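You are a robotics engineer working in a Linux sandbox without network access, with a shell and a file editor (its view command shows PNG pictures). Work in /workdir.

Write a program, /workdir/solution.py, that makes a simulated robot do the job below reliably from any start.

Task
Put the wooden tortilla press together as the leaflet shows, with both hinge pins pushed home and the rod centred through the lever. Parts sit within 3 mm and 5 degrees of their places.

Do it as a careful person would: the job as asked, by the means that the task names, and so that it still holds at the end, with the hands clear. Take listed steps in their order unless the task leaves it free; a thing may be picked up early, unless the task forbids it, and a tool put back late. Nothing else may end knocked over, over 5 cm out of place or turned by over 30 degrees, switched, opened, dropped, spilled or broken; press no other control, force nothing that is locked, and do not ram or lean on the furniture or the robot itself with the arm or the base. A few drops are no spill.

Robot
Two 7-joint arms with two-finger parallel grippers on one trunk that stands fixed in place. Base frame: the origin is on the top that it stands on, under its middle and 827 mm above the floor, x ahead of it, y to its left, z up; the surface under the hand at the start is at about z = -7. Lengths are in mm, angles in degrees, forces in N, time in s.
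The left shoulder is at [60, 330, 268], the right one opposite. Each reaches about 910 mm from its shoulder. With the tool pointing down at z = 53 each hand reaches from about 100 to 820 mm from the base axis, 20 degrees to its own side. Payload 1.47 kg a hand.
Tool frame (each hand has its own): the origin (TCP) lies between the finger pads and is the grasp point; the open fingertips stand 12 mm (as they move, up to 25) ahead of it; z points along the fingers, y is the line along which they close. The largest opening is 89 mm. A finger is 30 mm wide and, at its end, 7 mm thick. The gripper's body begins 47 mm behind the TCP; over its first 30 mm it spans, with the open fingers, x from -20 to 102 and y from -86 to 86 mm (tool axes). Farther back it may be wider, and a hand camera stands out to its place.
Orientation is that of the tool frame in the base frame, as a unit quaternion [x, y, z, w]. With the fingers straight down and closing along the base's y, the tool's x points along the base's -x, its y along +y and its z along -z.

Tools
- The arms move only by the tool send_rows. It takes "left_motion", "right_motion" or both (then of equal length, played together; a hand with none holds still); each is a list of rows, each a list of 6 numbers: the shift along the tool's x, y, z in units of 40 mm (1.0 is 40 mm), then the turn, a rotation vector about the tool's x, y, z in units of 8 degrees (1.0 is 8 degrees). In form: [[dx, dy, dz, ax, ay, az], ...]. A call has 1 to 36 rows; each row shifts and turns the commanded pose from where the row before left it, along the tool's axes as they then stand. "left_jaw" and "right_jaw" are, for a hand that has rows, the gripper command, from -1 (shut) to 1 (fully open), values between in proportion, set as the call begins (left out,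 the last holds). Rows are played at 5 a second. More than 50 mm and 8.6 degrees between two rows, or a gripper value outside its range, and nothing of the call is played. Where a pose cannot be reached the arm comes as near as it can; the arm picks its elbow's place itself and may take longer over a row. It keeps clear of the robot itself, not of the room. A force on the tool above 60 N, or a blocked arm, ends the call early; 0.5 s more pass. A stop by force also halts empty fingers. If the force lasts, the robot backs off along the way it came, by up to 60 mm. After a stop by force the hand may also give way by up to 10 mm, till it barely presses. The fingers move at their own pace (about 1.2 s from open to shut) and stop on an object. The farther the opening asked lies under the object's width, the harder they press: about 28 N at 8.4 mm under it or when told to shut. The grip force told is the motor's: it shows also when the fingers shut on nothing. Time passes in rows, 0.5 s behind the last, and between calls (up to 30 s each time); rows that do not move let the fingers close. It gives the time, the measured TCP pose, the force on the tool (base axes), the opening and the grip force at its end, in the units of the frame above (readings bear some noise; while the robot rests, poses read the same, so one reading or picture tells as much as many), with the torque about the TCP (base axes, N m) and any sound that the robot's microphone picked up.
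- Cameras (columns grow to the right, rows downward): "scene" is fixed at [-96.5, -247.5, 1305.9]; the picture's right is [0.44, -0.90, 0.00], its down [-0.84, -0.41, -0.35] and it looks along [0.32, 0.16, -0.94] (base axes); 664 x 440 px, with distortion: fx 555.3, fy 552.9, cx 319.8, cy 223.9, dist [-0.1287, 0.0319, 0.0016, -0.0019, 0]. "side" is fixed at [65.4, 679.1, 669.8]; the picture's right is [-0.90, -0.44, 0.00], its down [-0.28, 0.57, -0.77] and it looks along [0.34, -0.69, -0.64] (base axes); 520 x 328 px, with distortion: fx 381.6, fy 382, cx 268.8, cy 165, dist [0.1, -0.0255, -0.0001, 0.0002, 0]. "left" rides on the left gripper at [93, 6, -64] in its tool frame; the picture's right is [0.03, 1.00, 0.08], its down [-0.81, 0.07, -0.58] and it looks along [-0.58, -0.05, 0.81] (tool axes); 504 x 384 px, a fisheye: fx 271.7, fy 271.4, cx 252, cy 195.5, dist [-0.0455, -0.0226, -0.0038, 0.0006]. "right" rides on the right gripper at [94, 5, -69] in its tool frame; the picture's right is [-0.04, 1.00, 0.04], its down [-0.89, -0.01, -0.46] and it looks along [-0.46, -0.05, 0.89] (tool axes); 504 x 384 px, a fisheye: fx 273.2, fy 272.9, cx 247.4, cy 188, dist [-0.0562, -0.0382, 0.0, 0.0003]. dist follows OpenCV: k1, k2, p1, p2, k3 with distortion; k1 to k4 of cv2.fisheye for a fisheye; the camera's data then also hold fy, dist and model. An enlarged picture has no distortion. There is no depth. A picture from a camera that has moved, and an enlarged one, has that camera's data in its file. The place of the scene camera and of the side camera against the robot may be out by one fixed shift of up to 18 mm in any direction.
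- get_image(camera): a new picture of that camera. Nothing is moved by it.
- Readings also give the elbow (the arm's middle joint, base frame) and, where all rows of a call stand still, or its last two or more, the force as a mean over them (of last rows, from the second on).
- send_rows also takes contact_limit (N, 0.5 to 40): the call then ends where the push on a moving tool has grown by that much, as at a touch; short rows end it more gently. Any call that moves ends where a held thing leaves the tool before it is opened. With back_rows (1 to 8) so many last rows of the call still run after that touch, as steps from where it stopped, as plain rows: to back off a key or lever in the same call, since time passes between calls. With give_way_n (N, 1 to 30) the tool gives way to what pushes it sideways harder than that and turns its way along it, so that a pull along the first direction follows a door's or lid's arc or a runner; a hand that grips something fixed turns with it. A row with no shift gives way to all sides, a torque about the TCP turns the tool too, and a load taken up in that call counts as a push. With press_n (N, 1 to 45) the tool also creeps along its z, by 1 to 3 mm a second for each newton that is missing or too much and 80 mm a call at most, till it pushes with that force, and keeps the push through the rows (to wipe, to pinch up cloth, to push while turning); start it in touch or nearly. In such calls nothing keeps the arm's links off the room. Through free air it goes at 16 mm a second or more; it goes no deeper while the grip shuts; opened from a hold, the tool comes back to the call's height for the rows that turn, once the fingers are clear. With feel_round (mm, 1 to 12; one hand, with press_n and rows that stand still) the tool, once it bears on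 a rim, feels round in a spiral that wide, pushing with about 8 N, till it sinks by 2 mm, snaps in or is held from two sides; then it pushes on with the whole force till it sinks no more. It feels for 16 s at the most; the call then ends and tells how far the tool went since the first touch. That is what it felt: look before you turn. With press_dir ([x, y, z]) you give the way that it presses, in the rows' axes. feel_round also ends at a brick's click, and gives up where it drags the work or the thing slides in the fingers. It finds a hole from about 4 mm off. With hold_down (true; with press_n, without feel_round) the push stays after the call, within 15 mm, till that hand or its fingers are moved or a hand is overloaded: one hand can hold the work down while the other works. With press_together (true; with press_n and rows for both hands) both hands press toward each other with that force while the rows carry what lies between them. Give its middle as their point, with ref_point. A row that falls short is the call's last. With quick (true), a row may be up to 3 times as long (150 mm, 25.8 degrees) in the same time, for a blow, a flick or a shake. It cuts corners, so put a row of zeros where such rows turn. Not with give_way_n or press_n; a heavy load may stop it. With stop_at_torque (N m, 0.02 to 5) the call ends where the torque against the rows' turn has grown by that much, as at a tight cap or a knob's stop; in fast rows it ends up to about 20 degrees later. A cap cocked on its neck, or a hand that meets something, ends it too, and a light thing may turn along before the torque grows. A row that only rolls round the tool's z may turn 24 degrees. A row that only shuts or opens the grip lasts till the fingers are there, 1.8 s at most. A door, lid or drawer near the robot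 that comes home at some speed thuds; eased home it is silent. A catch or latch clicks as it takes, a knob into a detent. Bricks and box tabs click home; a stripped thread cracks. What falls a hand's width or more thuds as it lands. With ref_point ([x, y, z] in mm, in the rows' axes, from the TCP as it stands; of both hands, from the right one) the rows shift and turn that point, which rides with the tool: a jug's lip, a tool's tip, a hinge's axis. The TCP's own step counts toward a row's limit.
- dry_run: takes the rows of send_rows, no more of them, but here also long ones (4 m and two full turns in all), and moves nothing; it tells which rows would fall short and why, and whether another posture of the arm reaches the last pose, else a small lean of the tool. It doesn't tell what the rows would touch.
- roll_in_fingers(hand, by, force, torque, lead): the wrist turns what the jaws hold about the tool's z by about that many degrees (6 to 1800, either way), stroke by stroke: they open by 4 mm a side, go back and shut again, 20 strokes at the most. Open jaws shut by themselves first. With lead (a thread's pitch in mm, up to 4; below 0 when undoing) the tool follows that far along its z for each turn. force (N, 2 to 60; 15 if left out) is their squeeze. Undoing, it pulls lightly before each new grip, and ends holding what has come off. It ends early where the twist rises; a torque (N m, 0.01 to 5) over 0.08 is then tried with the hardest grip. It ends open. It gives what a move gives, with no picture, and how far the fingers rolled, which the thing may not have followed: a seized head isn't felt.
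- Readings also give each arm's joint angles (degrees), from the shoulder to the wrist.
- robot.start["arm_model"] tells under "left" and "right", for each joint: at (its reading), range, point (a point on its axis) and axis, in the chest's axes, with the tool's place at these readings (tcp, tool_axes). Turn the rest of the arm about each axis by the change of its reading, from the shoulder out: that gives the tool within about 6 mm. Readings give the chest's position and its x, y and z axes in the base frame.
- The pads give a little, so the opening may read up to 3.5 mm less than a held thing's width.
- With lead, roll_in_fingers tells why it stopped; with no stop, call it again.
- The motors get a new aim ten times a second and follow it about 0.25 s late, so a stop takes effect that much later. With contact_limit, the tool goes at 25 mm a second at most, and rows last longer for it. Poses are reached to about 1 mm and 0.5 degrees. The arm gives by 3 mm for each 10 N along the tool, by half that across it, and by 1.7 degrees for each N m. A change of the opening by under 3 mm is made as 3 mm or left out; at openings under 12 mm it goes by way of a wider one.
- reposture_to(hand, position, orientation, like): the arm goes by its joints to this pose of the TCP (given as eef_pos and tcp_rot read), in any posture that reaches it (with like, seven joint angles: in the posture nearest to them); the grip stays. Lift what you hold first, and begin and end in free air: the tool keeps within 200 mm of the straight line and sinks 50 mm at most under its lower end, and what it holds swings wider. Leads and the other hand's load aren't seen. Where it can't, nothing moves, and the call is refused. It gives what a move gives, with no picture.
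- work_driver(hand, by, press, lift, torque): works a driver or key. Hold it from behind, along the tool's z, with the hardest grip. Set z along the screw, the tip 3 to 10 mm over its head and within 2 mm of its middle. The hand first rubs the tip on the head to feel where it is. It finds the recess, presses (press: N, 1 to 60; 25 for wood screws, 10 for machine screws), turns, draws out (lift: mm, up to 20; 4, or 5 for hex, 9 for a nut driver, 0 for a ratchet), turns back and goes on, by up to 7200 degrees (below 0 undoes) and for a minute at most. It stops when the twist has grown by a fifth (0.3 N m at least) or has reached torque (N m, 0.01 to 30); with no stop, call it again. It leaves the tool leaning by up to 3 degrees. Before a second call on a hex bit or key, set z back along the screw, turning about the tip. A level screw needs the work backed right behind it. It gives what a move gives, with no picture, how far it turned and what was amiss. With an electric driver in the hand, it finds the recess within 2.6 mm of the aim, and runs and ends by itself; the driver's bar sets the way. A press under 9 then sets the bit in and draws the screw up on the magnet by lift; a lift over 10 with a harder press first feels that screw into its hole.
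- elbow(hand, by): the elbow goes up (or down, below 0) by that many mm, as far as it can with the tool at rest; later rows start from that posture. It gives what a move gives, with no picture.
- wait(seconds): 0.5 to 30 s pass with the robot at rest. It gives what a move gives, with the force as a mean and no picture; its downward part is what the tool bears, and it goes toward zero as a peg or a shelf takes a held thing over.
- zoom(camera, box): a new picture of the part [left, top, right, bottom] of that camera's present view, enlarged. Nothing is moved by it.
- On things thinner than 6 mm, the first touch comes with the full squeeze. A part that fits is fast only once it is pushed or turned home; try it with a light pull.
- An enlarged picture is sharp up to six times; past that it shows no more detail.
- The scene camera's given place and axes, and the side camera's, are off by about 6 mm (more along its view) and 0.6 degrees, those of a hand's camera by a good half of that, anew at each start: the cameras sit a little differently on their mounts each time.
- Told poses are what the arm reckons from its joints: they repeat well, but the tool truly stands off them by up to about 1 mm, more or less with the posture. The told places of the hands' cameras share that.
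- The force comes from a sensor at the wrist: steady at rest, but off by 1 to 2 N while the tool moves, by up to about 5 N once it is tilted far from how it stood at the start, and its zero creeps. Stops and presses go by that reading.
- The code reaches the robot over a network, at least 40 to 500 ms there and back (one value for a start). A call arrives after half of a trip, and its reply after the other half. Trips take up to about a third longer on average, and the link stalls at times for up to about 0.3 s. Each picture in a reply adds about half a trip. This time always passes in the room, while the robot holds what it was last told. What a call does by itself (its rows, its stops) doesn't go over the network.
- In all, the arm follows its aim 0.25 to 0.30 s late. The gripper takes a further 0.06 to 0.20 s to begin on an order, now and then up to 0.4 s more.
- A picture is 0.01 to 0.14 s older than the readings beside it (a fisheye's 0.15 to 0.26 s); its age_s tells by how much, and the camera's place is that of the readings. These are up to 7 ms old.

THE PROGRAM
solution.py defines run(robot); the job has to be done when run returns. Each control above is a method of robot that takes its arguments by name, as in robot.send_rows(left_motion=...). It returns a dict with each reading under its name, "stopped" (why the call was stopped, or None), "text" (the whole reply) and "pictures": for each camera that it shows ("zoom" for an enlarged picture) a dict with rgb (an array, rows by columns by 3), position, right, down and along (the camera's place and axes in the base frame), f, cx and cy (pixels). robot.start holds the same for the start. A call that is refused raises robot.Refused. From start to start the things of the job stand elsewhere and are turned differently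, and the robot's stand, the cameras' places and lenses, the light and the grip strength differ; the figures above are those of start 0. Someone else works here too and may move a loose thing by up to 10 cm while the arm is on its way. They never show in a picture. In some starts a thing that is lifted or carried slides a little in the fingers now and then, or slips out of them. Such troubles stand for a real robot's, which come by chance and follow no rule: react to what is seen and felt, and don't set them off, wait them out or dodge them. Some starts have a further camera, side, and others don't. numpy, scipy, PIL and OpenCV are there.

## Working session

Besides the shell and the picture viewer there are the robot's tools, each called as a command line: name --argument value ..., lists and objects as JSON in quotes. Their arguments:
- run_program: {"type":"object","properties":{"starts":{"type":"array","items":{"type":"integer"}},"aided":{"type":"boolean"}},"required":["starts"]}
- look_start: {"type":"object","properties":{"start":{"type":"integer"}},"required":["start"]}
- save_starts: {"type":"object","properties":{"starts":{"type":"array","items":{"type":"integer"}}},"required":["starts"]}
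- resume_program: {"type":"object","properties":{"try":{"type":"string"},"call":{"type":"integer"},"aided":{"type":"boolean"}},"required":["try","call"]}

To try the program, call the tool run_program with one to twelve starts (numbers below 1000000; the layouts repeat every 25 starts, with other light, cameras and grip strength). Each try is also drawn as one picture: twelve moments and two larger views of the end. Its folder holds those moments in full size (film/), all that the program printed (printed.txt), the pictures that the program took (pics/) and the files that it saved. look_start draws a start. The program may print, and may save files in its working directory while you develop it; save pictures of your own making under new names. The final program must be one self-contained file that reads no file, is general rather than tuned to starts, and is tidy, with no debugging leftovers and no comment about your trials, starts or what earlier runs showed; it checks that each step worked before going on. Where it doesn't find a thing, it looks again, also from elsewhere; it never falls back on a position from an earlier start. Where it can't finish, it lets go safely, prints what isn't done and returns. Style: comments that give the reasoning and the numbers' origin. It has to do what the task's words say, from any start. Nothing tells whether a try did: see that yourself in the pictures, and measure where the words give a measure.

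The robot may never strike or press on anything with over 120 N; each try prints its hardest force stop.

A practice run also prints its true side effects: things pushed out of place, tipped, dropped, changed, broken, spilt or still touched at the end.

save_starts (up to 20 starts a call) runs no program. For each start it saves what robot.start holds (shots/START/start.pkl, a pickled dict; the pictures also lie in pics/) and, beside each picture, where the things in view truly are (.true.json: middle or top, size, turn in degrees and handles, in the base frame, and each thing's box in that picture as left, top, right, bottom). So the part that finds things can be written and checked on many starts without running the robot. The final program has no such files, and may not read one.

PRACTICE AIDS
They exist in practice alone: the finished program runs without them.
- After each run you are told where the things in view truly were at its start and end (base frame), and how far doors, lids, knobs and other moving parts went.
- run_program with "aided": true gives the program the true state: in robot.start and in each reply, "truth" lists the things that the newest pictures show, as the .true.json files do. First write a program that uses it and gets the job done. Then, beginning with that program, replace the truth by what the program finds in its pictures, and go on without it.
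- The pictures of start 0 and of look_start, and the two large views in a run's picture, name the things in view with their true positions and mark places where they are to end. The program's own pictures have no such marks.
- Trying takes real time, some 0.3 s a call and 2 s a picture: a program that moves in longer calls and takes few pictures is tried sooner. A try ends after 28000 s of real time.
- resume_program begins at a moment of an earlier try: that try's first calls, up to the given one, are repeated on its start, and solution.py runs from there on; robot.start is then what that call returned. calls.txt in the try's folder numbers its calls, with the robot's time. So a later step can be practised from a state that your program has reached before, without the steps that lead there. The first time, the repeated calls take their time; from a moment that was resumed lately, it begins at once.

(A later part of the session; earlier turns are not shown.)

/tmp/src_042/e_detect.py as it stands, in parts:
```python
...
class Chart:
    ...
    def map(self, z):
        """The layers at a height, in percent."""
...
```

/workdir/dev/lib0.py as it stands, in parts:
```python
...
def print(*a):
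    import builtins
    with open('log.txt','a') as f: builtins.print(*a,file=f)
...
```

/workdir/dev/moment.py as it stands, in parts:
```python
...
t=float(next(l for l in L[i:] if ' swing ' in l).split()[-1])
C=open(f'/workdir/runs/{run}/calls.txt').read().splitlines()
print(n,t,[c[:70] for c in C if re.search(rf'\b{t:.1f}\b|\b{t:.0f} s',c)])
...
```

```bash
cd /workdir && sed -n 345,670p src/g_plan.py
```

```text
        self.bench, self.hand, self.end = bench, hand, end
        self.obstacles, self.other = bench.solids(), other.bulk(other.q, other.width)
        wanted = 15, 12, HEADROOM, -15, 0  # but the way need not be much better than its ends
        self.least = np.min([wanted, self.margins(hand.q), self.margins(end)], 0) - (2, 3, 12, 15, 25)

    def margins(self, q):
        """The room to things and to the other arm, the height, how upright the tool is, and how far in its load."""
        bench, hand, T = self.bench, self.hand, self.hand.arm.tool_at(q)
        solids = hand.solids(T, hand.width, hand.load)
        return (clearance(np.r_[solids, hand.forearm(q)], self.obstacles, 15),
                between_arms(hand.bulk(q, hand.width), self.other), extent(solids)[0] - bench.table,
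                -lean(T), -np.linalg.norm(bench.inward(T[:3, 3])) if hand.load else 0)

    def advance(self, first, last):
        """The posture up to which the way from one to another is free. The robot refuses a
        swing that strays by about 200 mm from the straight line, or sags by 50."""
        path = np.linspace(first, last, int((np.abs(last - first) / self.STEPS).max()) + 2)
        tcp = self.hand.arm.forward(path)[0][:, :3, 3]
        for k in range(1, len(path)):
            strays = np.linalg.norm(tcp[:k + 1] - np.linspace(tcp[0], tcp[k], k + 1), axis=1).max() > 150
            if strays or tcp[:k, 2].min() < tcp[[0, k], 2].min() - 35 or (self.margins(path[k]) < self.least).any():
                return path[k - 1]
        return last

    def somewhere(self, first, last, spread):
        """A free posture at random, about the straight way between two."""
        arm = self.hand.arm
        for _ in range(30):
            q = first + self.random.random() * (last - first) + spread * self.STEPS * self.random.normal(size=7)
            T = arm.tool_at(q)
            T = max(T, raised(self.bench.aloft(self.hand, T, self.hand.load), 25), key=lambda T: T[2, 3])
            (q,), (reached,) = arm.toward(q[None], T, 8)
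            if reached and arm.allows(q) and (self.margins(q) >= self.least).all():
                return q
        return first

    def grown(self):
        """Ways grow from both ends, one toward a random posture near the stretch that is
        blocked and the other after it, till they meet."""
        start, end = self.hand.q, self.end
        blocked = self.advance(start, end), self.advance(end, start)
        onward, backward = trees = [[start]], [[end]]
        for k in range(300):
            aim = self.somewhere(*blocked, min(0.3 + k / 10, 5))
            for tree in trees[::(-1) ** k]:
                way = min(tree, key=lambda way: np.linalg.norm((way[-1] - aim) / self.STEPS))
                aim = self.advance(way[-1], aim)
                tree.append(way + [aim])
            if onward[-1][-1] is backward[-1][-1]:
                if k > 20: note("  route took", k)  # dev
                return onward[-1] + backward[-1][-2::-1]
            blocked = onward[-1][-1], backward[-1][-1]
        raise NoWay("no free way for the arm")

    def postures(self):
        """The way, with all corners cut that can be."""
        if self.advance(self.hand.q, self.end) is self.end:
            return [self.end]
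        way, kept = self.grown(), [0]
        while kept[-1] < len(way) - 1:
            kept.append(next((k for k in range(len(way) - 1, kept[-1] + 1, -1)
                              if self.advance(way[kept[-1]], way[k]) is way[k]), kept[-1] + 1))
        return [way[k] for k in kept[1:]]


# ---------------------------------------------------------------------------
# Choosing the next move
# ---------------------------------------------------------------------------

def walls(obstacles, height):
    """Those of some solids that stand above a height."""
    return obstacles[obstacles[:, 0, 2] + np.abs(obstacles[:, 1:, 2]).sum(1) > height]


def crowds(thing, points):
    """Whether a thing could be in the way of a hand that works at one of some points."""
    return any(box_distance(carry(inv(thing.T), point), thing.shape.boxes) < 110 for point in points)


class Planner:
    """Finds the next move toward some empty seats, for the bench as it now is. Costs add up
    from a weak hold, a leaning tool, little room and strained joints; a plain move costs about 1.
    `whim` scatters them, so that a move that failed is not just repeated."""

    def __init__(self, bench, seats, whim=0.0):
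        self.bench, self.seats, self.whim = bench, seats, whim
        self.random = np.random.default_rng(round(100 * whim))
        self.visits, self.braces = {}, {}
        self.step, self.dearest = 15, 14  # degrees between the leans tried, and the highest cost accepted

    def room(self, hand, path, grasp, obstacles):
        """The cost of the squeeze along a path near things, and how wide the fingers may open."""
        best, width = (np.inf, None), grasp.width
        for spare, cost in ((16, 0), (8, 0.5)) if grasp.pinch else ((0, 0),):
            solids = np.concatenate([hand.solids(T, w) for T in path for w in (width, width + spare)])
            # The top below the fingertips does not count: a grasp keeps off its part's floor anyway.
            if cost < best[0] and (beside := clearance(solids, walls(obstacles, extent(solids)[0] + 2), 8)) > 1.2:
                best = min(best, (cost + (8 - beside) ** 2 / 40, width + spare))
        return best

    def visit(self, hand, part, grasp, goal, without):
        """The cost of picking a part up (without a goal) or leaving it at a goal, and the opening to use."""
        bench = self.bench
        path = [T @ grasp.T for T in (way_in(goal) if goal else [part.T])]
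        key = hand, round(grasp.width), *without, (np.round(path, 2) + 0.0).tobytes()
        if key not in self.visits:
            obstacles = bench.solids(without)
            cost, opening = self.room(hand, path, grasp, obstacles)
            if opening is not None:
                above = bench.aloft(hand, path[0], part.at(inv(grasp.T)))
                postures, strain = bench.posture(hand, [above] + path, obstacles)
                cost += strain if postures is None else strain + self.bracing(hand, goal, postures)
            self.visits[key] = cost, opening
        return self.visits[key]

    def stances(self, hand, side):
        """How a hand's shut fingers can press the work down while a pin is pushed toward the
        base's `side`: on the post of that side, which leaves the plate free to line up."""
        bench = self.bench
        leans = [pose()] + [turn(Z, bearing) @ turn(Y, side * by) @ turn(Z, -bearing)
                            for by in (20, 35) for bearing in (0, -50, 50, -100, 100)]
        obstacles, found = bench.solids(), []
        post_top = bench.base.T @ pose(at=np.array([68 * side, 110.5, 45]) * bench.scale)
        for tilt, yaw in itertools.product(leans, range(0, 360, 90)):
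            T = tips_on(post_top @ tilt @ turn(Z, yaw) @ DOWN)
            if clearance(hand.solids(raised(T, 9), 0), obstacles, 7) > 6:
                ways = bench.postures(hand, [bench.aloft(hand, T), T], obstacles)
                for postures, cost in itertools.islice(ways, 0, 5, 2):
                    found.append((cost + (lean(T) / 25) ** 2, postures[0], T, hand.bulk(postures)))
        return sorted(found, key=lambda stance: stance[0])

    def brace(self, hand, goal, postures):
        """The other hand's stances (cost, posture above, tool pose) that are clear of a pushing hand."""
        side = np.sign(self.bench.base.T[:3, 0] @ goal.T[:3, :3] @ goal.run)
        if (hand, side) not in self.braces:
            self.braces[hand, side] = self.stances(self.bench.other(hand), side)
        pusher = hand.bulk(postures[[0, 1, -1]])
        for cost, q, T, bulk in self.braces[hand, side]:
            if between_arms(bulk, pusher) > 3:
                yield cost, q, T

    def bracing(self, hand, goal, postures):
        """What it costs to have the press held down, where a goal needs that."""
        needed = goal and goal.seat and goal.seat.kind == "pin"
        return next(self.brace(hand, goal, postures), [np.inf])[0] / 2 if needed else 0

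    def seat_options(self, part, grasp):
        """The ways (grasp, goal) in which a part can go into one of the seats."""
        for seat, S in itertools.product(self.seats, symmetries(part.kind)):
            way = -seat.way if part.kind == "rod" and carry(grasp.T, (0, 0, 15))[0] > 0 else seat.way
            # Pads that would meet the post, which ends 17 mm above the bore, leave the rest of
            # the way to a push from behind.
            tip = fingertip(grasp.width)
            pads = extent(placed(grasp.T, np.array([box(15.3, 1, (tip - 25, tip))])), way)[1]
            short = max(0, pads + 1.2 + seat.depth - reach(part.shape, way)) if part.kind in ROUND else 0
            short += (1 if part.kind == "rod" else 2) * (short > 0)
            if not short or seat.depth - short > 20:
                cost = grasp.cost + (short > 0) + droop(part.kind, short / self.bench.scale) / 2
                T = self.bench.base.T @ seat.T @ S @ pose(at=-short * way)
                yield grasp._replace(cost=cost), Goal(T, (seat.depth + 8 - short) * way, seat)

    def cheapest(self, part, options, without, bound, holder=None):
        """The cheapest of some (grasp, goal) pairs as a move, or None. `holder` has the part already."""
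        bench, best = self.bench, None
        around = [bench.trunk] + [t.solids() for t in bench.things(bench.press + without)
                                  if t.kind != "board" and not bench.seat_of(t)]
        options = [(grasp.cost + (lean(part.T @ grasp.T) / 40) ** 2 * (not holder) + (lean(goal.T @ grasp.T) / 40) ** 2
                    + self.whim * self.random.random(), grasp, goal)
                   for grasp, goal in options if lean(goal.T @ grasp.T) < 92]
        for (cost, grasp, goal), hand in itertools.product(sorted(options, key=lambda o: o[0]),
                                                           [holder] if holder else bench.hands):
            if cost > bound - 0.7:  # hardly any pair of visits costs less
                break
            opening = 0
            if grasp.pinch and not holder:
                picking, opening = self.visit(hand, part, grasp, None, without)
                cost += picking
                if cost > bound or clearance(hand.solids(part.T @ grasp.T, grasp.width + 8), part.solids(), 1) < 0.3:
                    continue
            cost += self.visit(hand, part, grasp, goal, without)[0]
            passed = way_in(goal)[not grasp.pinch:]  # what is not picked up is at the start already
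            if cost < bound and all(clearance(part.at(T).solids(), np.concatenate(around), 2) > 1 for T in passed):
                best, bound = Move(cost, hand, part, grasp, opening, goal), cost
        return best

    def direct(self, part, without, bound):
        """A part straight into a seat; one that is stuck in it already is pushed the rest of the way."""
        for seat in self.seats:
            if part.kind in ROUND and self.bench.engaged(part, seat):
                T = nearest_form(part.kind, self.bench.base.T @ seat.T, part.T)
                way = X if part.kind == "pin" or offset(T, part.T)[0] < 0 else -X
                tail = -reach(part.shape, -way) * way
                goal = Goal(T, tail - carry(inv(T) @ part.T, tail) + 7 * way, seat)
                return self.cheapest(part, [(grasp, goal) for grasp in pushes(part, way)], without, bound)
        options = [option for grasp in grasps(part, self.step) for option in self.seat_options(part, grasp)]
        return self.cheapest(part, options, without, bound)

    def spots(self, part, supports, avoid=(), tipped=pose()):
        """Poses in which a part can be set down as it lay before, or `tipped` from that: at a few free
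        places, from where both hands reach best outward, and away from the points to `avoid`."""
        bench, places, found = self.bench, [], []
        rest = nearest_rest(part.at(part.T @ tipped))
        grid = sorted(itertools.product(range(220, 521, 20), range(-380, 381, 20)),
                      key=lambda p: np.hypot(p[0] - 400, p[1]))
        obstacles = bench.solids([part])
        outline = corners(part.shape, 8)
        turns = [turn(Z, yaw) @ rest for yaw in range(0, 360, 45)]
        tops = [thing for thing in bench.fixed + bench.press if thing.kind in supports]
        for place, support in itertools.product(np.array(grid), tops):
            if len(places) > 5 or any(np.linalg.norm(place - p[:2]) < 90 for p in [*places, *avoid]):
                continue
            top, here = support.shape.boxes[0, 1, 2], []
            for T in shift(*place, support.T[2, 3] + top) @ np.array(turns):
                feet = carry(inv(support.T) @ T, outline) * (1, 1, 0) + (0, 0, top - 1)
                if box_distance(feet, support.shape.boxes).max() <= 0 and not crowds(part.at(T), avoid) \
                        and clearance(part.at(raised(T, 9)).solids(), obstacles, 8) > 7:
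                    here.append(T)
            if len(here) > 3:
                places.append(place)
                found += here
        return found

    def set_down(self, part, T, without, bound):
        goal = Goal(T, -10 * T[2, :3], None)
        return self.cheapest(part, [(grasp, goal) for grasp in grasps(part, self.step)], without, bound)

    def stages(self, part):
        """Poses at which a part may be left between two moves."""
        supports, up = ("board", "base", "plate"), part.T[2, :3]
        if part.kind == "lever" and abs(up[2]) < 0.7:
            # Only across an end of the plate's batten is there room for a finger under it, to right it.
            plate, = [t for t in self.bench.press if t.kind == "plate"]
            poses = [plate.T @ pose(at=np.array([x, -20.5, 34]) * self.bench.scale) @ turn(Z, yaw) @ turn(Y, roll)
                     for x, yaw, roll in itertools.product((-51, 51), range(0, 360, 30), (0, 180))]
            return [T for T in poses if clearance(part.at(raised(T, 4)).solids(), self.bench.solids([part]), 3) > 2]
        if "post" in part.kind and up[2] < -0.7:  # on its head: each move gives it a quarter turn
            return [T for axis in (X, -X, Y, -Y) for T in self.spots(part, supports, tipped=turn(axis, 90))]
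        return self.spots(part, supports)

    def lifting(self, part, without):
        """The least that it costs to pick a part up."""
        return min([grasp.cost + self.visit(hand, part, grasp, None, without)[0]
                    for grasp in grasps(part, self.step) for hand in self.bench.hands], default=np.inf)

    def staged(self, part, without, bound):
        """The first of two moves: to a spot where the part lies better for the second."""
        best, lifting = None, self.lifting(part, without)
        for tried, T in enumerate(self.stages(part) if lifting < bound - 4 else []):
            second = self.direct(part.at(T), without, bound - 2 - lifting)
            first = second and self.set_down(part, T, without, bound - 2 - second.cost)
            if first:
                best = first._replace(cost=first.cost + second.cost + 2)
                bound = best.cost - 0.5
            if best and best.cost - lifting < 5 + tried / 4:  # the longer the search, the less choosy
                break
        return best

    def slid(self, part, without, bound):
        """A move that slides a part out from where it is hard to pick up, and not toward the table's edge."""
        bench, middle = self.bench, part.T[:3, 3]
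        if bound < 12 or bench.seat_of(part):
            return None
        around = walls(bench.solids(without), extent(part.solids())[0] + 4)

        def room(run):
            return [clearance(part.at(pose(at=k / 3 * run) @ part.T).solids(), around) for k in range(4)]

        def outside(run):
            return max(60, np.linalg.norm(bench.inward(middle + run)))

        along = unit(max(part.T[:3, :2].T * (1, 1, 0), key=np.linalg.norm))
        runs = [carry(turn(Z, bearing), length * along) for bearing in range(0, 360, 30) for length in (35, 70)]
        runs = [run for run in runs if min(room(run)) > min(4, room(run)[0]) - 1 and outside(run) < outside(0) + 10]
        for run in sorted(runs, key=lambda run: outside(run) / 2 - sum(room(run)))[:4]:
            goal = Goal(pose(at=run) @ part.T, run @ part.T[:3, :3], None)
            # It is less sure than a pinch, hence the 10. Where it gains room, a second slide may follow.
            rest = 10 + min(self.lifting(part.at(goal.T), without), 20 if room(run)[3] > room(run)[0] + 3 else np.inf)
            if rest < min(bound, self.lifting(part, without) + 6):
                if move := self.cheapest(part, [(slide, goal) for slide in slides(part)], without, bound - rest):
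                    return move._replace(cost=move.cost + rest)
        return None

    def best(self, parts, without=()):
        """The cheapest move of one of some parts. Each detour made lowers the demands on a direct move."""
        best, good_enough = None, 6 + 2 * self.bench.detours[parts[0].kind]
        for way, part in itertools.product((self.direct, self.staged, self.slid), parts):
            if way == self.direct or (not best or best.cost > good_enough) and not self.bench.locked(part):
                best = way(part, [part, *without], best.cost if best else self.dearest) or best
        return best

    def aside(self, part, avoid):
        spots = [] if self.bench.locked(part) else self.spots(part, ("board",), avoid)
        moves = (self.set_down(part, T, [part], self.dearest) for T in spots)
        return min(itertools.islice(filter(None, moves), 8), key=lambda move: move.cost, default=None)

    def next_move(self):
        bench = self.bench
        parts = [t for t in bench.loose if t.kind == self.seats[0].kind]
        if not parts:
            raise Lost(f"a {self.seats[0].kind} is nowhere to be seen")
        parts = list(filter(bench.seat_of, parts)) or parts
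        busy = [t.T[:3, 3] for t in parts] + [carry(bench.base.T @ s.T, -s.depth * s.way) for s in self.seats]
        for self.step, self.dearest in ((15, 14), (7.5, 25)):
            move = self.best(parts)
            # Otherwise some loose thing near the part or its seat has to be put aside first.
            for thing in bench.loose:
                if not move and crowds(thing, busy) and thing not in parts and self.best(parts, [thing]):
                    move = self.aside(thing, busy)
            if move:
                return move
        for part in parts:  # more may be possible from a free place
            if move := self.aside(part, busy) or self.slid(part, [part], 50):
                return move
        bench.doubted += parts
        for hand in bench.hands:  # with nothing else left, what failed gets another chance
            hand.refused.clear()
        raise Lost(f"no hand can bring a {parts[0].kind} to its place")

    def put_back(self, hand, part):
        """Where to leave a part that is still in the fingers after a setback; best where it lay."""
        grasp = Grasp(inv(hand.load.T), hand.width, 0, True)
        for spots in ([part.T], self.spots(part, ("board",)), self.spots(part, ("base", "plate"))):
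            move = self.cheapest(part, [(grasp, Goal(T, -10 * T[2, :3], None)) for T in spots], [part], 25, hand)
            if move:
                return move
        raise Trouble(f"no place to put the {part.kind} down")
```

run_program --starts '[164,165,166,167,168,169,170,171]'

```text
start 164: the program ran to its end; ended at 979 s after 647 calls; force stops 0; side effects: none; picture: runs/042_start164/film.png
truly, at the start (base frame, mm): press base middle [400.0, 42.0, 19.0], turned 98.0 degrees; short hinge post middle [480.0, -277.0, 27.0], turned 123.0 degrees; tall lever post middle [410.0, -197.0, 49.0], turned 150.0 degrees; hinge pin middle [196.0, 122.0, 11.0], turned -79.0 degrees; short hinge post middle [407.0, -77.0, 27.0], turned -64.0 degrees; tall lever post middle [437.0, -306.0, 49.0], turned -25.0 degrees; hinge pin middle [321.0, -262.0, 11.0], turned 34.0 degrees; pressing plate middle [344.0, 292.0, 26.0], turned -94.0 degrees; press lever middle [363.0, -157.0, 15.0], turned 96.0 degrees; lever rod middle [234.0, -270.0, 17.0], turned 92.0 degrees; tortilla press board middle [351.0, 4.0, 6.0], turned -88.0 degrees; tortilla press leaflet middle [678.0, 25.0, 127.0], turned -84.0 degrees
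truly, at the end (base frame, mm): press base middle [400.0, 42.0, 19.0], turned 98.0 degrees; short hinge post middle [285.0, 92.0, 39.0], turned -82.0 degrees; tall lever post middle [510.0, 35.0, 60.0], turned 98.0 degrees; hinge pin middle [303.0, -36.0, 45.0], turned -83.0 degrees; short hinge post middle [303.0, -38.0, 39.0], turned -82.0 degrees; tall lever post middle [504.0, 78.0, 60.0], turned 98.0 degrees; hinge pin middle [285.0, 89.0, 45.0], turned 98.0 degrees; pressing plate middle [381.0, 39.0, 55.0], turned 98.0 degrees; press lever middle [401.0, 42.0, 88.0], turned 97.0 degrees; lever rod middle [507.0, 57.0, 88.0], turned 98.0 degrees
truly, parts that move: mill setting screw turns from 0 (shut) to 180 (open) degrees: 129.1 at the start, 129.1 to 129.1 on the way, 129.1 at the end

start 165: the program ran to its end; ended at 2973 s after 2084 calls; force stops 0; side effects: none; picture: runs/042_start165/film.png
truly, at the start (base frame, mm): press base middle [349.0, -4.0, 21.0], turned -95.0 degrees; short hinge post middle [498.0, -237.0, 29.0], turned 147.0 degrees; tall lever post middle [243.0, -186.0, 50.0], turned -47.0 degrees; hinge pin middle [510.0, 101.0, 10.0], turned 110.0 degrees; short hinge post middle [176.0, -195.0, 20.0], turned -67.0 degrees; tall lever post middle [544.0, -142.0, 26.0], turned 88.0 degrees; hinge pin middle [401.0, -338.0, 13.0], turned -89.0 degrees; pressing plate middle [332.0, 295.0, 28.0], turned 36.0 degrees; press lever middle [334.0, -141.0, 17.0], turned 74.0 degrees; lever rod middle [222.0, -257.0, 20.0], turned 89.0 degrees; tortilla press leaflet middle [669.0, -110.0, 129.0], turned -87.0 degrees; tortilla press board middle [348.0, 10.0, 9.0], turned -91.0 degrees
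truly, at the end (base frame, mm): press base middle [349.0, -6.0, 21.0], turned -95.0 degrees; short hinge post middle [447.0, -81.0, 41.0], turned -95.0 degrees; tall lever post middle [240.0, -18.0, 62.0], turned -95.0 degrees; hinge pin middle [459.0, 46.0, 48.0], turned 85.0 degrees; short hinge post middle [459.0, 49.0, 41.0], turned -95.0 degrees; tall lever post middle [244.0, 25.0, 62.0], turned -95.0 degrees; hinge pin middle [447.0, -78.0, 47.0], turned -95.0 degrees; pressing plate middle [367.0, -8.0, 57.0], turned -95.0 degrees; press lever middle [348.0, -7.0, 90.0], turned -95.0 degrees; lever rod middle [243.0, 3.0, 89.0], turned 85.0 degrees

start 166: the program ran to its end; ended at 1314 s after 752 calls; force stops 0; side effects: none; picture: runs/042_start166/film.png
truly, at the start (base frame, mm): press base middle [314.0, 100.0, 23.0], turned -82.0 degrees; short hinge post middle [484.0, -174.0, 32.0], turned 156.0 degrees; tall lever post middle [368.0, -92.0, 54.0], turned 167.0 degrees; hinge pin middle [500.0, 204.0, 16.0], turned 35.0 degrees; short hinge post middle [481.0, -297.0, 32.0], turned -58.0 degrees; tall lever post middle [402.0, -150.0, 54.0], turned -108.0 degrees; hinge pin middle [283.0, -111.0, 16.0], turned -10.0 degrees; pressing plate middle [319.0, 344.0, 31.0], turned -84.0 degrees; press lever middle [325.0, -324.0, 19.0], turned -78.0 degrees; lever rod middle [281.0, -232.0, 22.0], turned 98.0 degrees; tortilla press board middle [370.0, 60.0, 11.0], turned -82.0 degrees; tortilla press leaflet middle [734.0, 65.0, 131.0], turned -85.0 degrees
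truly, at the end (base frame, mm): press base middle [315.0, 100.0, 23.0], turned -82.0 degrees; short hinge post middle [432.0, 49.0, 44.0], turned 97.0 degrees; tall lever post middle [208.0, 63.0, 66.0], turned -82.0 degrees; hinge pin middle [413.0, 179.0, 51.0], turned 98.0 degrees; short hinge post middle [413.0, 182.0, 44.0], turned 98.0 degrees; tall lever post middle [202.0, 108.0, 66.0], turned -82.0 degrees; hinge pin middle [431.0, 51.0, 51.0], turned -83.0 degrees; pressing plate middle [333.0, 104.0, 61.0], turned -82.0 degrees; press lever middle [313.0, 102.0, 95.0], turned -82.0 degrees; lever rod middle [205.0, 87.0, 94.0], turned 98.0 degrees

start 167: the program ran to its end; ended at 946 s after 587 calls; force stops 0; side effects: none; picture: runs/042_start167/film.png
truly, at the start (base frame, mm): press base middle [316.0, -11.0, 23.0], turned -92.0 degrees; short hinge post middle [406.0, -280.0, 31.0], turned 72.0 degrees; tall lever post middle [425.0, -350.0, 52.0], turned 51.0 degrees; hinge pin middle [389.0, 127.0, 16.0], turned -155.0 degrees; short hinge post middle [322.0, -291.0, 31.0], turned -29.0 degrees; tall lever post middle [297.0, -361.0, 52.0], turned 176.0 degrees; hinge pin middle [269.0, -243.0, 16.0], turned 15.0 degrees; pressing plate middle [256.0, 311.0, 30.0], turned 98.0 degrees; press lever middle [366.0, -138.0, 19.0], turned -95.0 degrees; lever rod middle [205.0, -264.0, 22.0], turned -89.0 degrees; tortilla press board middle [321.0, 0.0, 11.0], turned -89.0 degrees; tortilla press leaflet middle [625.0, 59.0, 132.0], turned -89.0 degrees
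truly, at the end (base frame, mm): press base middle [316.0, -11.0, 23.0], turned -92.0 degrees; short hinge post middle [421.0, 49.0, 42.0], turned 88.0 degrees; tall lever post middle [212.0, 15.0, 63.0], turned 87.0 degrees; hinge pin middle [416.0, -76.0, 49.0], turned -92.0 degrees; short hinge post middle [416.0, -78.0, 42.0], turned 88.0 degrees; tall lever post middle [211.0, -28.0, 63.0], turned -92.0 degrees; hinge pin middle [421.0, 46.0, 49.0], turned 88.0 degrees; pressing plate middle [334.0, -11.0, 58.0], turned -93.0 degrees; press lever middle [315.0, -10.0, 90.0], turned -93.0 degrees; lever rod middle [212.0, -7.0, 89.0], turned -92.0 degrees

start 168: the program ran to its end; ended at 1690 s after 1078 calls; force stops 0; side effects: none; picture: runs/042_start168/film.png
truly, at the start (base frame, mm): press base middle [316.0, 40.0, 24.0], turned -83.0 degrees; short hinge post middle [427.0, -144.0, 33.0], turned 75.0 degrees; tall lever post middle [521.0, -68.0, 54.0], turned -159.0 degrees; hinge pin middle [324.0, 161.0, 16.0], turned 16.0 degrees; short hinge post middle [461.0, -64.0, 33.0], turned 146.0 degrees; tall lever post middle [327.0, -235.0, 54.0], turned 61.0 degrees; hinge pin middle [321.0, -150.0, 16.0], turned 13.0 degrees; pressing plate middle [353.0, 301.0, 32.0], turned -172.0 degrees; press lever middle [309.0, -103.0, 20.0], turned 108.0 degrees; lever rod middle [273.0, -237.0, 23.0], turned 97.0 degrees; tortilla press board middle [367.0, 50.0, 12.0], turned -83.0 degrees; tortilla press leaflet middle [708.0, 5.0, 132.0], turned -94.0 degrees
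truly, at the end (base frame, mm): press base middle [317.0, 40.0, 24.0], turned -83.0 degrees; short hinge post middle [432.0, -13.0, 45.0], turned 97.0 degrees; tall lever post middle [206.0, 48.0, 66.0], turned -83.0 degrees; hinge pin middle [431.0, -10.0, 52.0], turned -83.0 degrees; short hinge post middle [415.0, 119.0, 45.0], turned 97.0 degrees; tall lever post middle [211.0, 4.0, 66.0], turned 97.0 degrees; hinge pin middle [415.0, 116.0, 51.0], turned 97.0 degrees; pressing plate middle [335.0, 42.0, 61.0], turned -83.0 degrees; press lever middle [316.0, 39.0, 94.0], turned -82.0 degrees; lever rod middle [208.0, 25.0, 94.0], turned 97.0 degrees

start 169: the program ran to its end; ended at 1204 s after 682 calls; force stops 0; side effects: none; picture: runs/042_start169/film.png
truly, at the start (base frame, mm): press base middle [340.0, 62.0, 20.0], turned -102.0 degrees; short hinge post middle [268.0, -168.0, 28.0], turned -161.0 degrees; tall lever post middle [195.0, -150.0, 50.0], turned 92.0 degrees; hinge pin middle [454.0, 304.0, 12.0], turned 136.0 degrees; short hinge post middle [568.0, -138.0, 12.0], turned 106.0 degrees; tall lever post middle [530.0, -273.0, 40.0], turned -113.0 degrees; hinge pin middle [322.0, -72.0, 12.0], turned -5.0 degrees; pressing plate middle [301.0, 280.0, 27.0], turned -90.0 degrees; press lever middle [350.0, -117.0, 16.0], turned 91.0 degrees; lever rod middle [229.0, -251.0, 18.0], turned -87.0 degrees; tortilla press board middle [337.0, 27.0, 8.0], turned -87.0 degrees; tortilla press leaflet middle [652.0, 103.0, 128.0], turned -80.0 degrees
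truly, at the end (base frame, mm): press base middle [341.0, 61.0, 20.0], turned -102.0 degrees; short hinge post middle [431.0, -25.0, 40.0], turned -103.0 degrees; tall lever post middle [230.0, 63.0, 61.0], turned 78.0 degrees; hinge pin middle [457.0, 100.0, 47.0], turned 78.0 degrees; short hinge post middle [458.0, 103.0, 40.0], turned 78.0 degrees; tall lever post middle [240.0, 106.0, 61.0], turned -102.0 degrees; hinge pin middle [431.0, -22.0, 46.0], turned -103.0 degrees; pressing plate middle [359.0, 58.0, 56.0], turned -102.0 degrees; press lever middle [339.0, 61.0, 89.0], turned -103.0 degrees; lever rod middle [235.0, 84.0, 89.0], turned -102.0 degrees

start 170: the program ran to its end; ended at 1590 s after 1040 calls; force stops 0; side effects: none; picture: runs/042_start170/film.png
truly, at the start (base frame, mm): press base middle [318.0, 37.0, 23.0], turned 104.0 degrees; short hinge post middle [514.0, 12.0, 22.0], turned -148.0 degrees; tall lever post middle [528.0, -215.0, 44.0], turned -142.0 degrees; hinge pin middle [480.0, 398.0, 11.0], turned -127.0 degrees; short hinge post middle [289.0, -295.0, 32.0], turned -105.0 degrees; tall lever post middle [198.0, -269.0, 53.0], turned 122.0 degrees; hinge pin middle [419.0, -244.0, 15.0], turned -86.0 degrees; pressing plate middle [285.0, 268.0, 31.0], turned 41.0 degrees; press lever middle [348.0, -143.0, 19.0], turned 93.0 degrees; lever rod middle [229.0, -250.0, 22.0], turned -86.0 degrees; tortilla press board middle [338.0, 33.0, 11.0], turned -86.0 degrees; tortilla press leaflet middle [654.0, 88.0, 131.0], turned -86.0 degrees
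truly, at the end (base frame, mm): press base middle [318.0, 36.0, 23.0], turned 104.0 degrees; short hinge post middle [197.0, 74.0, 44.0], turned -76.0 degrees; tall lever post middle [431.0, 41.0, 65.0], turned 104.0 degrees; hinge pin middle [229.0, -53.0, 50.0], turned -76.0 degrees; short hinge post middle [230.0, -55.0, 44.0], turned 104.0 degrees; tall lever post middle [420.0, 85.0, 65.0], turned -76.0 degrees; hinge pin middle [198.0, 72.0, 50.0], turned 104.0 degrees; pressing plate middle [301.0, 31.0, 60.0], turned 104.0 degrees; press lever middle [321.0, 37.0, 94.0], turned 104.0 degrees; lever rod middle [426.0, 63.0, 93.0], turned -76.0 degrees

start 171: the program ran to its end; ended at 1239 s after 792 calls; force stops 0; side effects: none; picture: runs/042_start171/film.png
truly, at the start (base frame, mm): press base middle [337.0, 2.0, 14.0], turned -89.0 degrees; short hinge post middle [303.0, -196.0, 23.0], turned 34.0 degrees; tall lever post middle [512.0, -317.0, 35.0], turned -109.0 degrees; hinge pin middle [589.0, -37.0, -3.0], turned -54.0 degrees; short hinge post middle [225.0, -371.0, 23.0], turned 104.0 degrees; tall lever post middle [480.0, -198.0, 45.0], turned -38.0 degrees; hinge pin middle [416.0, -286.0, 7.0], turned 22.0 degrees; pressing plate middle [343.0, 220.0, 22.0], turned -88.0 degrees; press lever middle [331.0, -148.0, 10.0], turned 97.0 degrees; lever rod middle [208.0, -277.0, 13.0], turned -91.0 degrees; tortilla press leaflet middle [715.0, -15.0, 123.0], turned -96.0 degrees; tortilla press board middle [337.0, -6.0, 2.0], turned -91.0 degrees
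truly, at the end (base frame, mm): press base middle [338.0, 2.0, 14.0], turned -89.0 degrees; short hinge post middle [446.0, -63.0, 35.0], turned 91.0 degrees; tall lever post middle [230.0, -23.0, 56.0], turned 91.0 degrees; hinge pin middle [446.0, -60.0, 42.0], turned -89.0 degrees; short hinge post middle [444.0, 70.0, 35.0], turned 91.0 degrees; tall lever post middle [229.0, 22.0, 56.0], turned 91.0 degrees; hinge pin middle [444.0, 67.0, 42.0], turned 91.0 degrees; pressing plate middle [357.0, 2.0, 51.0], turned -89.0 degrees; press lever middle [339.0, 1.0, 84.0], turned -89.0 degrees; lever rod middle [230.0, 0.0, 84.0], turned 91.0 degrees
```

```bash
cd /workdir && cat dev/judge.py && python dev/judge.py <<'E'
164: 400 42 19 98;285 92 39 -82;510 35 60 98;303 -36 45 -83;303 -38 39 -82;504 78 60 98;285 89 45 98;381 39 55 98;401 42 88 97;507 57 88 98
165: 349 -6 21 -95;447 -81 41 -95;240 -18 62 -95;459 46 48 85;459 49 41 -95;244 25 62 -95;447 -78 47 -95;367 -8 57 -95;348 -7 90 -95;243 3 89 85
166: 315 100 23 -82;432 49 44 97;208 63 66 -82;413 179 51 98;413 182 44 98;202 108 66 -82;431 51 51 -83;333 104 61 -82;313 102 95 -82;205 87 94 98
167: 316 -11 23 -92;421 49 42 88;212 15 63 87;416 -76 49 -92;416 -78 42 88;211 -28 63 -92;421 46 49 88;334 -11 58 -93;315 -10 90 -93;212 -7 89 -92
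168: 317 40 24 -83;432 -13 45 97;206 48 66 -83;431 -10 52 -83;415 119 45 97;211 4 66 97;415 116 51 97;335 42 61 -83;316 39 94 -82;208 25 94 97
169: 341 61 20 -102;431 -25 40 -103;230 63 61 78;457 100 47 78;458 103 40 78;240 106 61 -102;431 -22 46 -103;359 58 56 -102;339 61 89 -103;235 84 89 -102
170: 318 36 23 104;197 74 44 -76;431 41 65 104;229 -53 50 -76;230 -55 44 104;420 85 65 -76;198 72 50 104;301 31 60 104;321 37 94 104;426 63 93 -76
171: 338 2 14 -89;446 -63 35 91;230 -23 56 91;446 -60 42 -89;444 70 35 91;229 22 56 91;444 67 42 91;357 2 51 -89;339 1 84 -89;230 0 84 91
E
for d in runs/042_*; do echo $d: $(cat $d/printed.txt | head -3); done; ls runs/042_start165; head -5 runs/042_start165/calls.txt
```

```text
"""lines: START: then x y z yaw for base, short, tall, pin, short, tall, pin, plate, lever, rod (order of the truth text)"""
exec(open('/workdir/dev/base.py').read())
K=['short post','tall post','pin','short post','tall post','pin','plate','lever','rod']
for line in sys.stdin:
    if ':' not in line: continue
    st,r=line.split(':');A=np.array(r.replace(';',' ').split(),float).reshape(10,4)
    def errs(s,d):
        B=pose(at=A[0,:3])@turn(Z,A[0,3]+d);seats=[t for v in leaflet_steps(s).values() for t in v]
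        return np.array([min(np.linalg.norm((B@t.T)[:3,3]-a[:3]) for t in seats if t.kind==k) for k,a in zip(K,A[1:])])
    E=min((errs(s,d) for s in np.arange(.9,1.05,.004) for d in np.linspace(-.5,.5,5)),key=lambda E:(E.clip(0,5)**2).sum())
    yaw=[abs((a[3]-A[0,3]+m/2)%m-m/2) for k,a in zip(K,A[1:]) for m in [360 if k in FLAT else 180]]
    print(st,'worst %.1f mm (%s)'%(E.max(),K[E.argmax()]),'%.0f deg'%max(yaw),E.round(1))
164 worst 2.1 mm (pin) 1 deg [0.5 0.5 2.1 0.7 0.9 1.6 0.7 0.9 0.6]
165 worst 1.9 mm (pin) 0 deg [1.2 0.9 0.6 0.7 0.9 1.9 1.1 1.4 1.1]
166 worst 2.4 mm (lever) 1 deg [0.9 0.7 1.9 1.3 0.9 1.  2.2 2.4 2. ]
167 worst 1.3 mm (rod) 1 deg [1.  0.9 1.1 0.8 0.2 1.1 1.1 1.2 1.3]
168 worst 1.5 mm (plate) 1 deg [1.  0.3 1.5 0.9 0.4 1.2 1.5 1.1 1.4]
169 worst 1.5 mm (plate) 1 deg [0.4 1.4 1.3 0.9 1.1 1.3 1.5 0.5 1. ]
170 worst 2.2 mm (plate) 0 deg [0.9 0.9 1.3 1.2 0.8 1.8 2.2 1.4 1.6]
171 worst 2.9 mm (lever) 0 deg [1.1 1.1 1.4 0.6 0.4 0.7 0.6 2.9 0.9]
runs/042_start164:
runs/042_start165:
runs/042_start166:
runs/042_start167:
runs/042_start168:
runs/042_start169:
runs/042_start170:
runs/042_start171:
calls.txt
film
film.png
pics
printed.txt
solution.py
1 1.1 s wait
2 2.2 s wait
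3 4.3 s reposture_to
4 7.5 s reposture_to
5 9.7 s reposture_to
```

View /workdir/runs/042_start165/film.png

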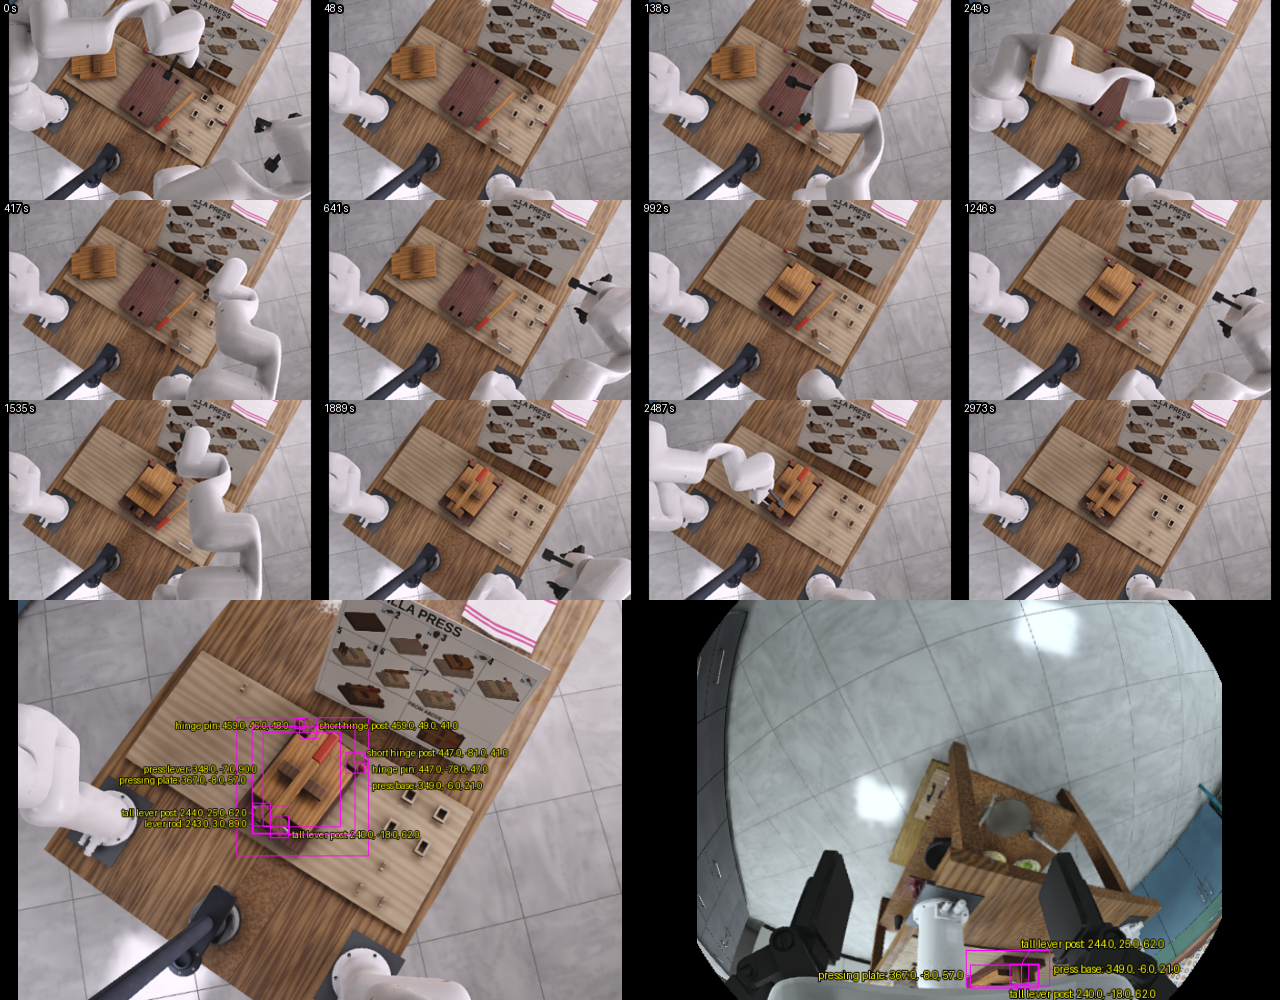

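```bash
cd /workdir && awk '{ $1="";$2="";$3=""; print }' runs/042_*/calls.txt | cut -c1-70 | sort | uniq -c | sort -rn | head -20; ls runs/042_start165/pics | wc -l; ls runs/042_start165/pics | tail -5; python - <<'E'
import re
L=[l.split() for l in open('/workdir/runs/042_start165/calls.txt')]
m={'wait':'w','reposture_to':'R','send_rows':'s','zoom':'Z','dry_run':'d'}
out='';last=0
for l in L:
    t=float(l[1])
    if t-last>100: out+='\n%5d '%t; last=t
    out+=m.get(l[3],'?')
print(out)
E
```

```text
   1931    reposture_to
   1877    wait
   1834    send_rows
   1786    zoom
    234    dry_run
1088
955_zoom.png
958_zoom.json
958_zoom.png
961_zoom.json
961_zoom.png
wwRRRwZZZRwZZZRwZZZRwZRwZRwZRwZRwZRwZRwZRwZRwZRRRRwZZZRwZRwZRwZRwZRwZRwZRwZRwZRwZRwZRwZ
  116 RwZRwZRwZRwZwwRwZRwZRwZRwZRwZRwZRwZRwZRwZRwZRwZRwZRRRRRwZRwZRwZRwZRwZRwZRwZRwZRwZRwZRwZRwZ
  235 RwZRwZRwZRwZwwRwZRwZRwZRwZwwRwZRwZRwZRwZwwRwZRwZRwZRwZRwZRwZRwZRwZRwZRwZRwZRwZRRRRwZRwZR
  336 wZRwZRwZRwZRwZRwZRwZRwZRwZRwZRwZRRwZRRwZRwZsRdswZssssRdwZZswZZs
  439 sssswwswZRwZRRRRRwZRwZRwZRRwZwwRwZRwZRwZRwZsRdswZssssRRdwZZswZZssssswwswZ
  539 RwZRwZRwZRwZRwZsRdswZsswswRswZRwZRwZRwZRwZRwZRwZRwZRwZRwZRwZRwZRRRRwZRwZRwZRwZRwZRwZRwZR
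  640 wZRwZRwZRwZRwZRwZRwZRwZRwZwwRwZRwZRwZRwZsRdswZssssRdwZZZswZZ
  742 sssssswwswZRwZRwZRwZRwZRwZwwRwZRwZRwZRwZsRdswZsssdssRdwZZ
  843 ssRRdsswZZsssssssssssssRRwwRswZRwZsRdRRdsssssssssssssssssRRw
  944 wRswZRwZwwRwZRwZRwZRwZRwZRwZRwZRwZRwZRwZRwZRwZRRRRRswZRwZRwZRwZRwZRwZRwZRwZRwZRwZRwZRwZ
 1067 RwZRwZRwZRwZwwRwZRwZRwZRwZsRdswZssssRdwZZssRRRdsswZZssssssssssssRRRw
 1168 wRswZRwZwwRwZRwZRwZRwZRwZRwZRwZRwZRwZRwZRwZRwZRRRRswZRwZRwZRwZRwZRwZRwZRwZRwZRwZRwZRwZ
 1287 RRsRRdsRRRdsssssssssssssssssssRRRwwRswZRwZRwZRwZRwZRwZsRdswZsss
 1389 sRdwZZswZZssssswwRswZRwZwwRwZRwZRwZRwZRwZRwZRwZRwZRwZRwZRwZRwZRRRRswZRwZRwZRwZRwZRwZRwZRwZRwZ
 1489 RwZRwZRwZRwZRwZwwRwZRwZsRdswZssssRdwZsssssswwswZRwZR
 1590 RRRRwZRwZRRwZRRwZwwRwZRwZRRwZRRwZsRRdswZssssRRdwZZswZZssssswwRswZRwZ
 1693 RwZRwZRwZRwZsRdswZssssRdwZZZswZZZsssssswwswZRwZwwRwZRwZRwZRwZRwZRwZRwZRwZRwZR
 1794 wZRwZRwZRRRRwZRwZRwZRwZRwZRwZRwZRwZRwZRwZRwZRwZRwZRwZRwZRwZwwRwZRwZR
 1895 wZRwZRwZRwZRwZRwZRwZRwZRwZRwZRRRRRwZRwZRwZRwZRwZRwZRwZRwZRwZRwZRwZRwZ
 1995 RwZRwZRwZRwZwwRwZRwZRwZRwZwwRwZRwZRwZRwZRwZRwZRwZRwZRwZRwZRwZRwZRRRRwZRwZRwZRwZRwZRwZRwZRwZRwZRwZ
 2096 RwZRwZRwZRwZRwZRwZRwZRwZRwZRwZwwRRwZRwZRwZRwZsRdswZsssssssw
 2196 wswZRwZRwZRwZRwZRwZsRdswZssssssswwswZRwZRRRRwZRwZRwZR
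 2297 wZsRdswZssssRdwZZswZZsssssssssssssssssssssssssssssswZZsssssssssssssssssssssss
 2398 sssssssswwRdwZssssssswZRwZRwZRwZRwZRwZsRdswZssssRdwZZswZZssssssssssssss
 2499 ssssssssssswwRswZRwZwwRwZRwZRwZRwZRwZRwZRwZRwZRwZRwZRwZRwZRRRRwZRwZRwZRwZRwZRwZRwZRwZRwZRwZ
 2599 RwZRwZsRdsssssswwRswZRwZRwZRwZRwZRwZwwRwZRwZRwZR
 2700 wZRwZRwZRwZRwZRwZRwZRwZRwZRRRRRwZRwZRwZRwZRwZRwZRwZRwZRwZRwZRwZRwZRwZ
 2801 RwZRwZRwZsRdswZssssssswwswZRwZwwRwZRwZRwZRwZRwZRwZRwZRwZRwZRwZRwZRwZRRRRwZRwZRwZRwZR
 2901 wZRwZRwZRwZRwZRwZRwZRwZRwZRwZRwZRwZRRR
```

```bash
cd /workdir && python - <<'E'
import glob,os
L=[l.split() for l in open('/workdir/runs/042_start165/calls.txt')]
Z=[(int(l[0]),float(l[1])) for l in L if l[3]=='zoom']
fs=sorted(glob.glob('runs/042_start165/pics/*_zoom.png'),key=lambda f:int(os.path.basename(f).split('_')[0]))
print(len(Z),len(fs),Z[:5],fs[:5])
# zooms just before a double wait
out=[]
for i,l in enumerate(L[:-2]):
    if l[3]=='zoom' and L[i+1][3]=='wait' and L[i+2][3]=='wait':
        k=i+3;n=0
        while k<len(L) and L[k][3] in('reposture_to','wait','zoom') or (k<len(L)-1 and L[k][3]=='send_rows' and L[k+1][3]=='wait' and L[k-1][3]=='reposture_to'):
            n+=L[k][3]=='zoom';k+=1
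        print(l[0],l[1],n)
E
```

```text
540 540 [(7, 10.9), (8, 11.0), (9, 11.2), (12, 13.6), (13, 13.7)] ['runs/042_start165/pics/008_zoom.png', 'runs/042_start165/pics/009_zoom.png', 'runs/042_start165/pics/010_zoom.png', 'runs/042_start165/pics/014_zoom.png', 'runs/042_start165/pics/015_zoom.png']
99 127.9 64
189 249.3 36
203 266.6 32
217 281.5 28
357 477.5 4
515 694.9 4
575 788.8 4
674 953.7 32
765 1079.1 4
829 1175.8 24
994 1416.6 28
1078 1533.6 2
1132 1617.8 4
1230 1763.2 96
1319 1884.5 68
1409 2005.8 40
1423 2022.4 36
1524 2158.5 4
1774 2527.2 24
1881 2681.1 28
1992 2840.1 28
```

```bash
cd /workdir && cat > dev/v_calls.py <<'E'
"""RUN OUT call... : montage of the last zooms up to those calls"""
import glob,os,sys,cv2,numpy as np
run,out=sys.argv[1:3];N=int(os.environ.get('N',2))
L=[l.split() for l in open(f'{run}/calls.txt')]
Z=[int(l[0]) for l in L if l[3]=='zoom']
fs=sorted(glob.glob(f'{run}/pics/*_zoom.png'),key=lambda f:int(os.path.basename(f).split('_')[0]))
tiles=[]
for c in map(int,sys.argv[3:]):
    k=max(i for i,z in enumerate(Z) if z<=c)
    for i in range(k-N+1,k+1):
        im=cv2.imread(fs[i]);s=min(400/im.shape[1],330/im.shape[0]);im=cv2.resize(im,None,fx=s,fy=s,interpolation=cv2.INTER_AREA)
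        t=np.zeros((330,400,3),np.uint8);t[:im.shape[0],:im.shape[1]]=im;cv2.putText(t,f'{Z[i]} {os.path.basename(fs[i])[:-9]}',(4,16),0,.55,(0,255,255),2);tiles.append(t)
while len(tiles)%4: tiles.append(0*tiles[0])
cv2.imwrite(out,np.vstack([np.hstack(tiles[i:i+4]) for i in range(0,len(tiles),4)]))
E
python dev/v_calls.py runs/042_start165 v/c165.jpg 99 189 203 217 674 829 994 1230
```

```text
(no output)
```

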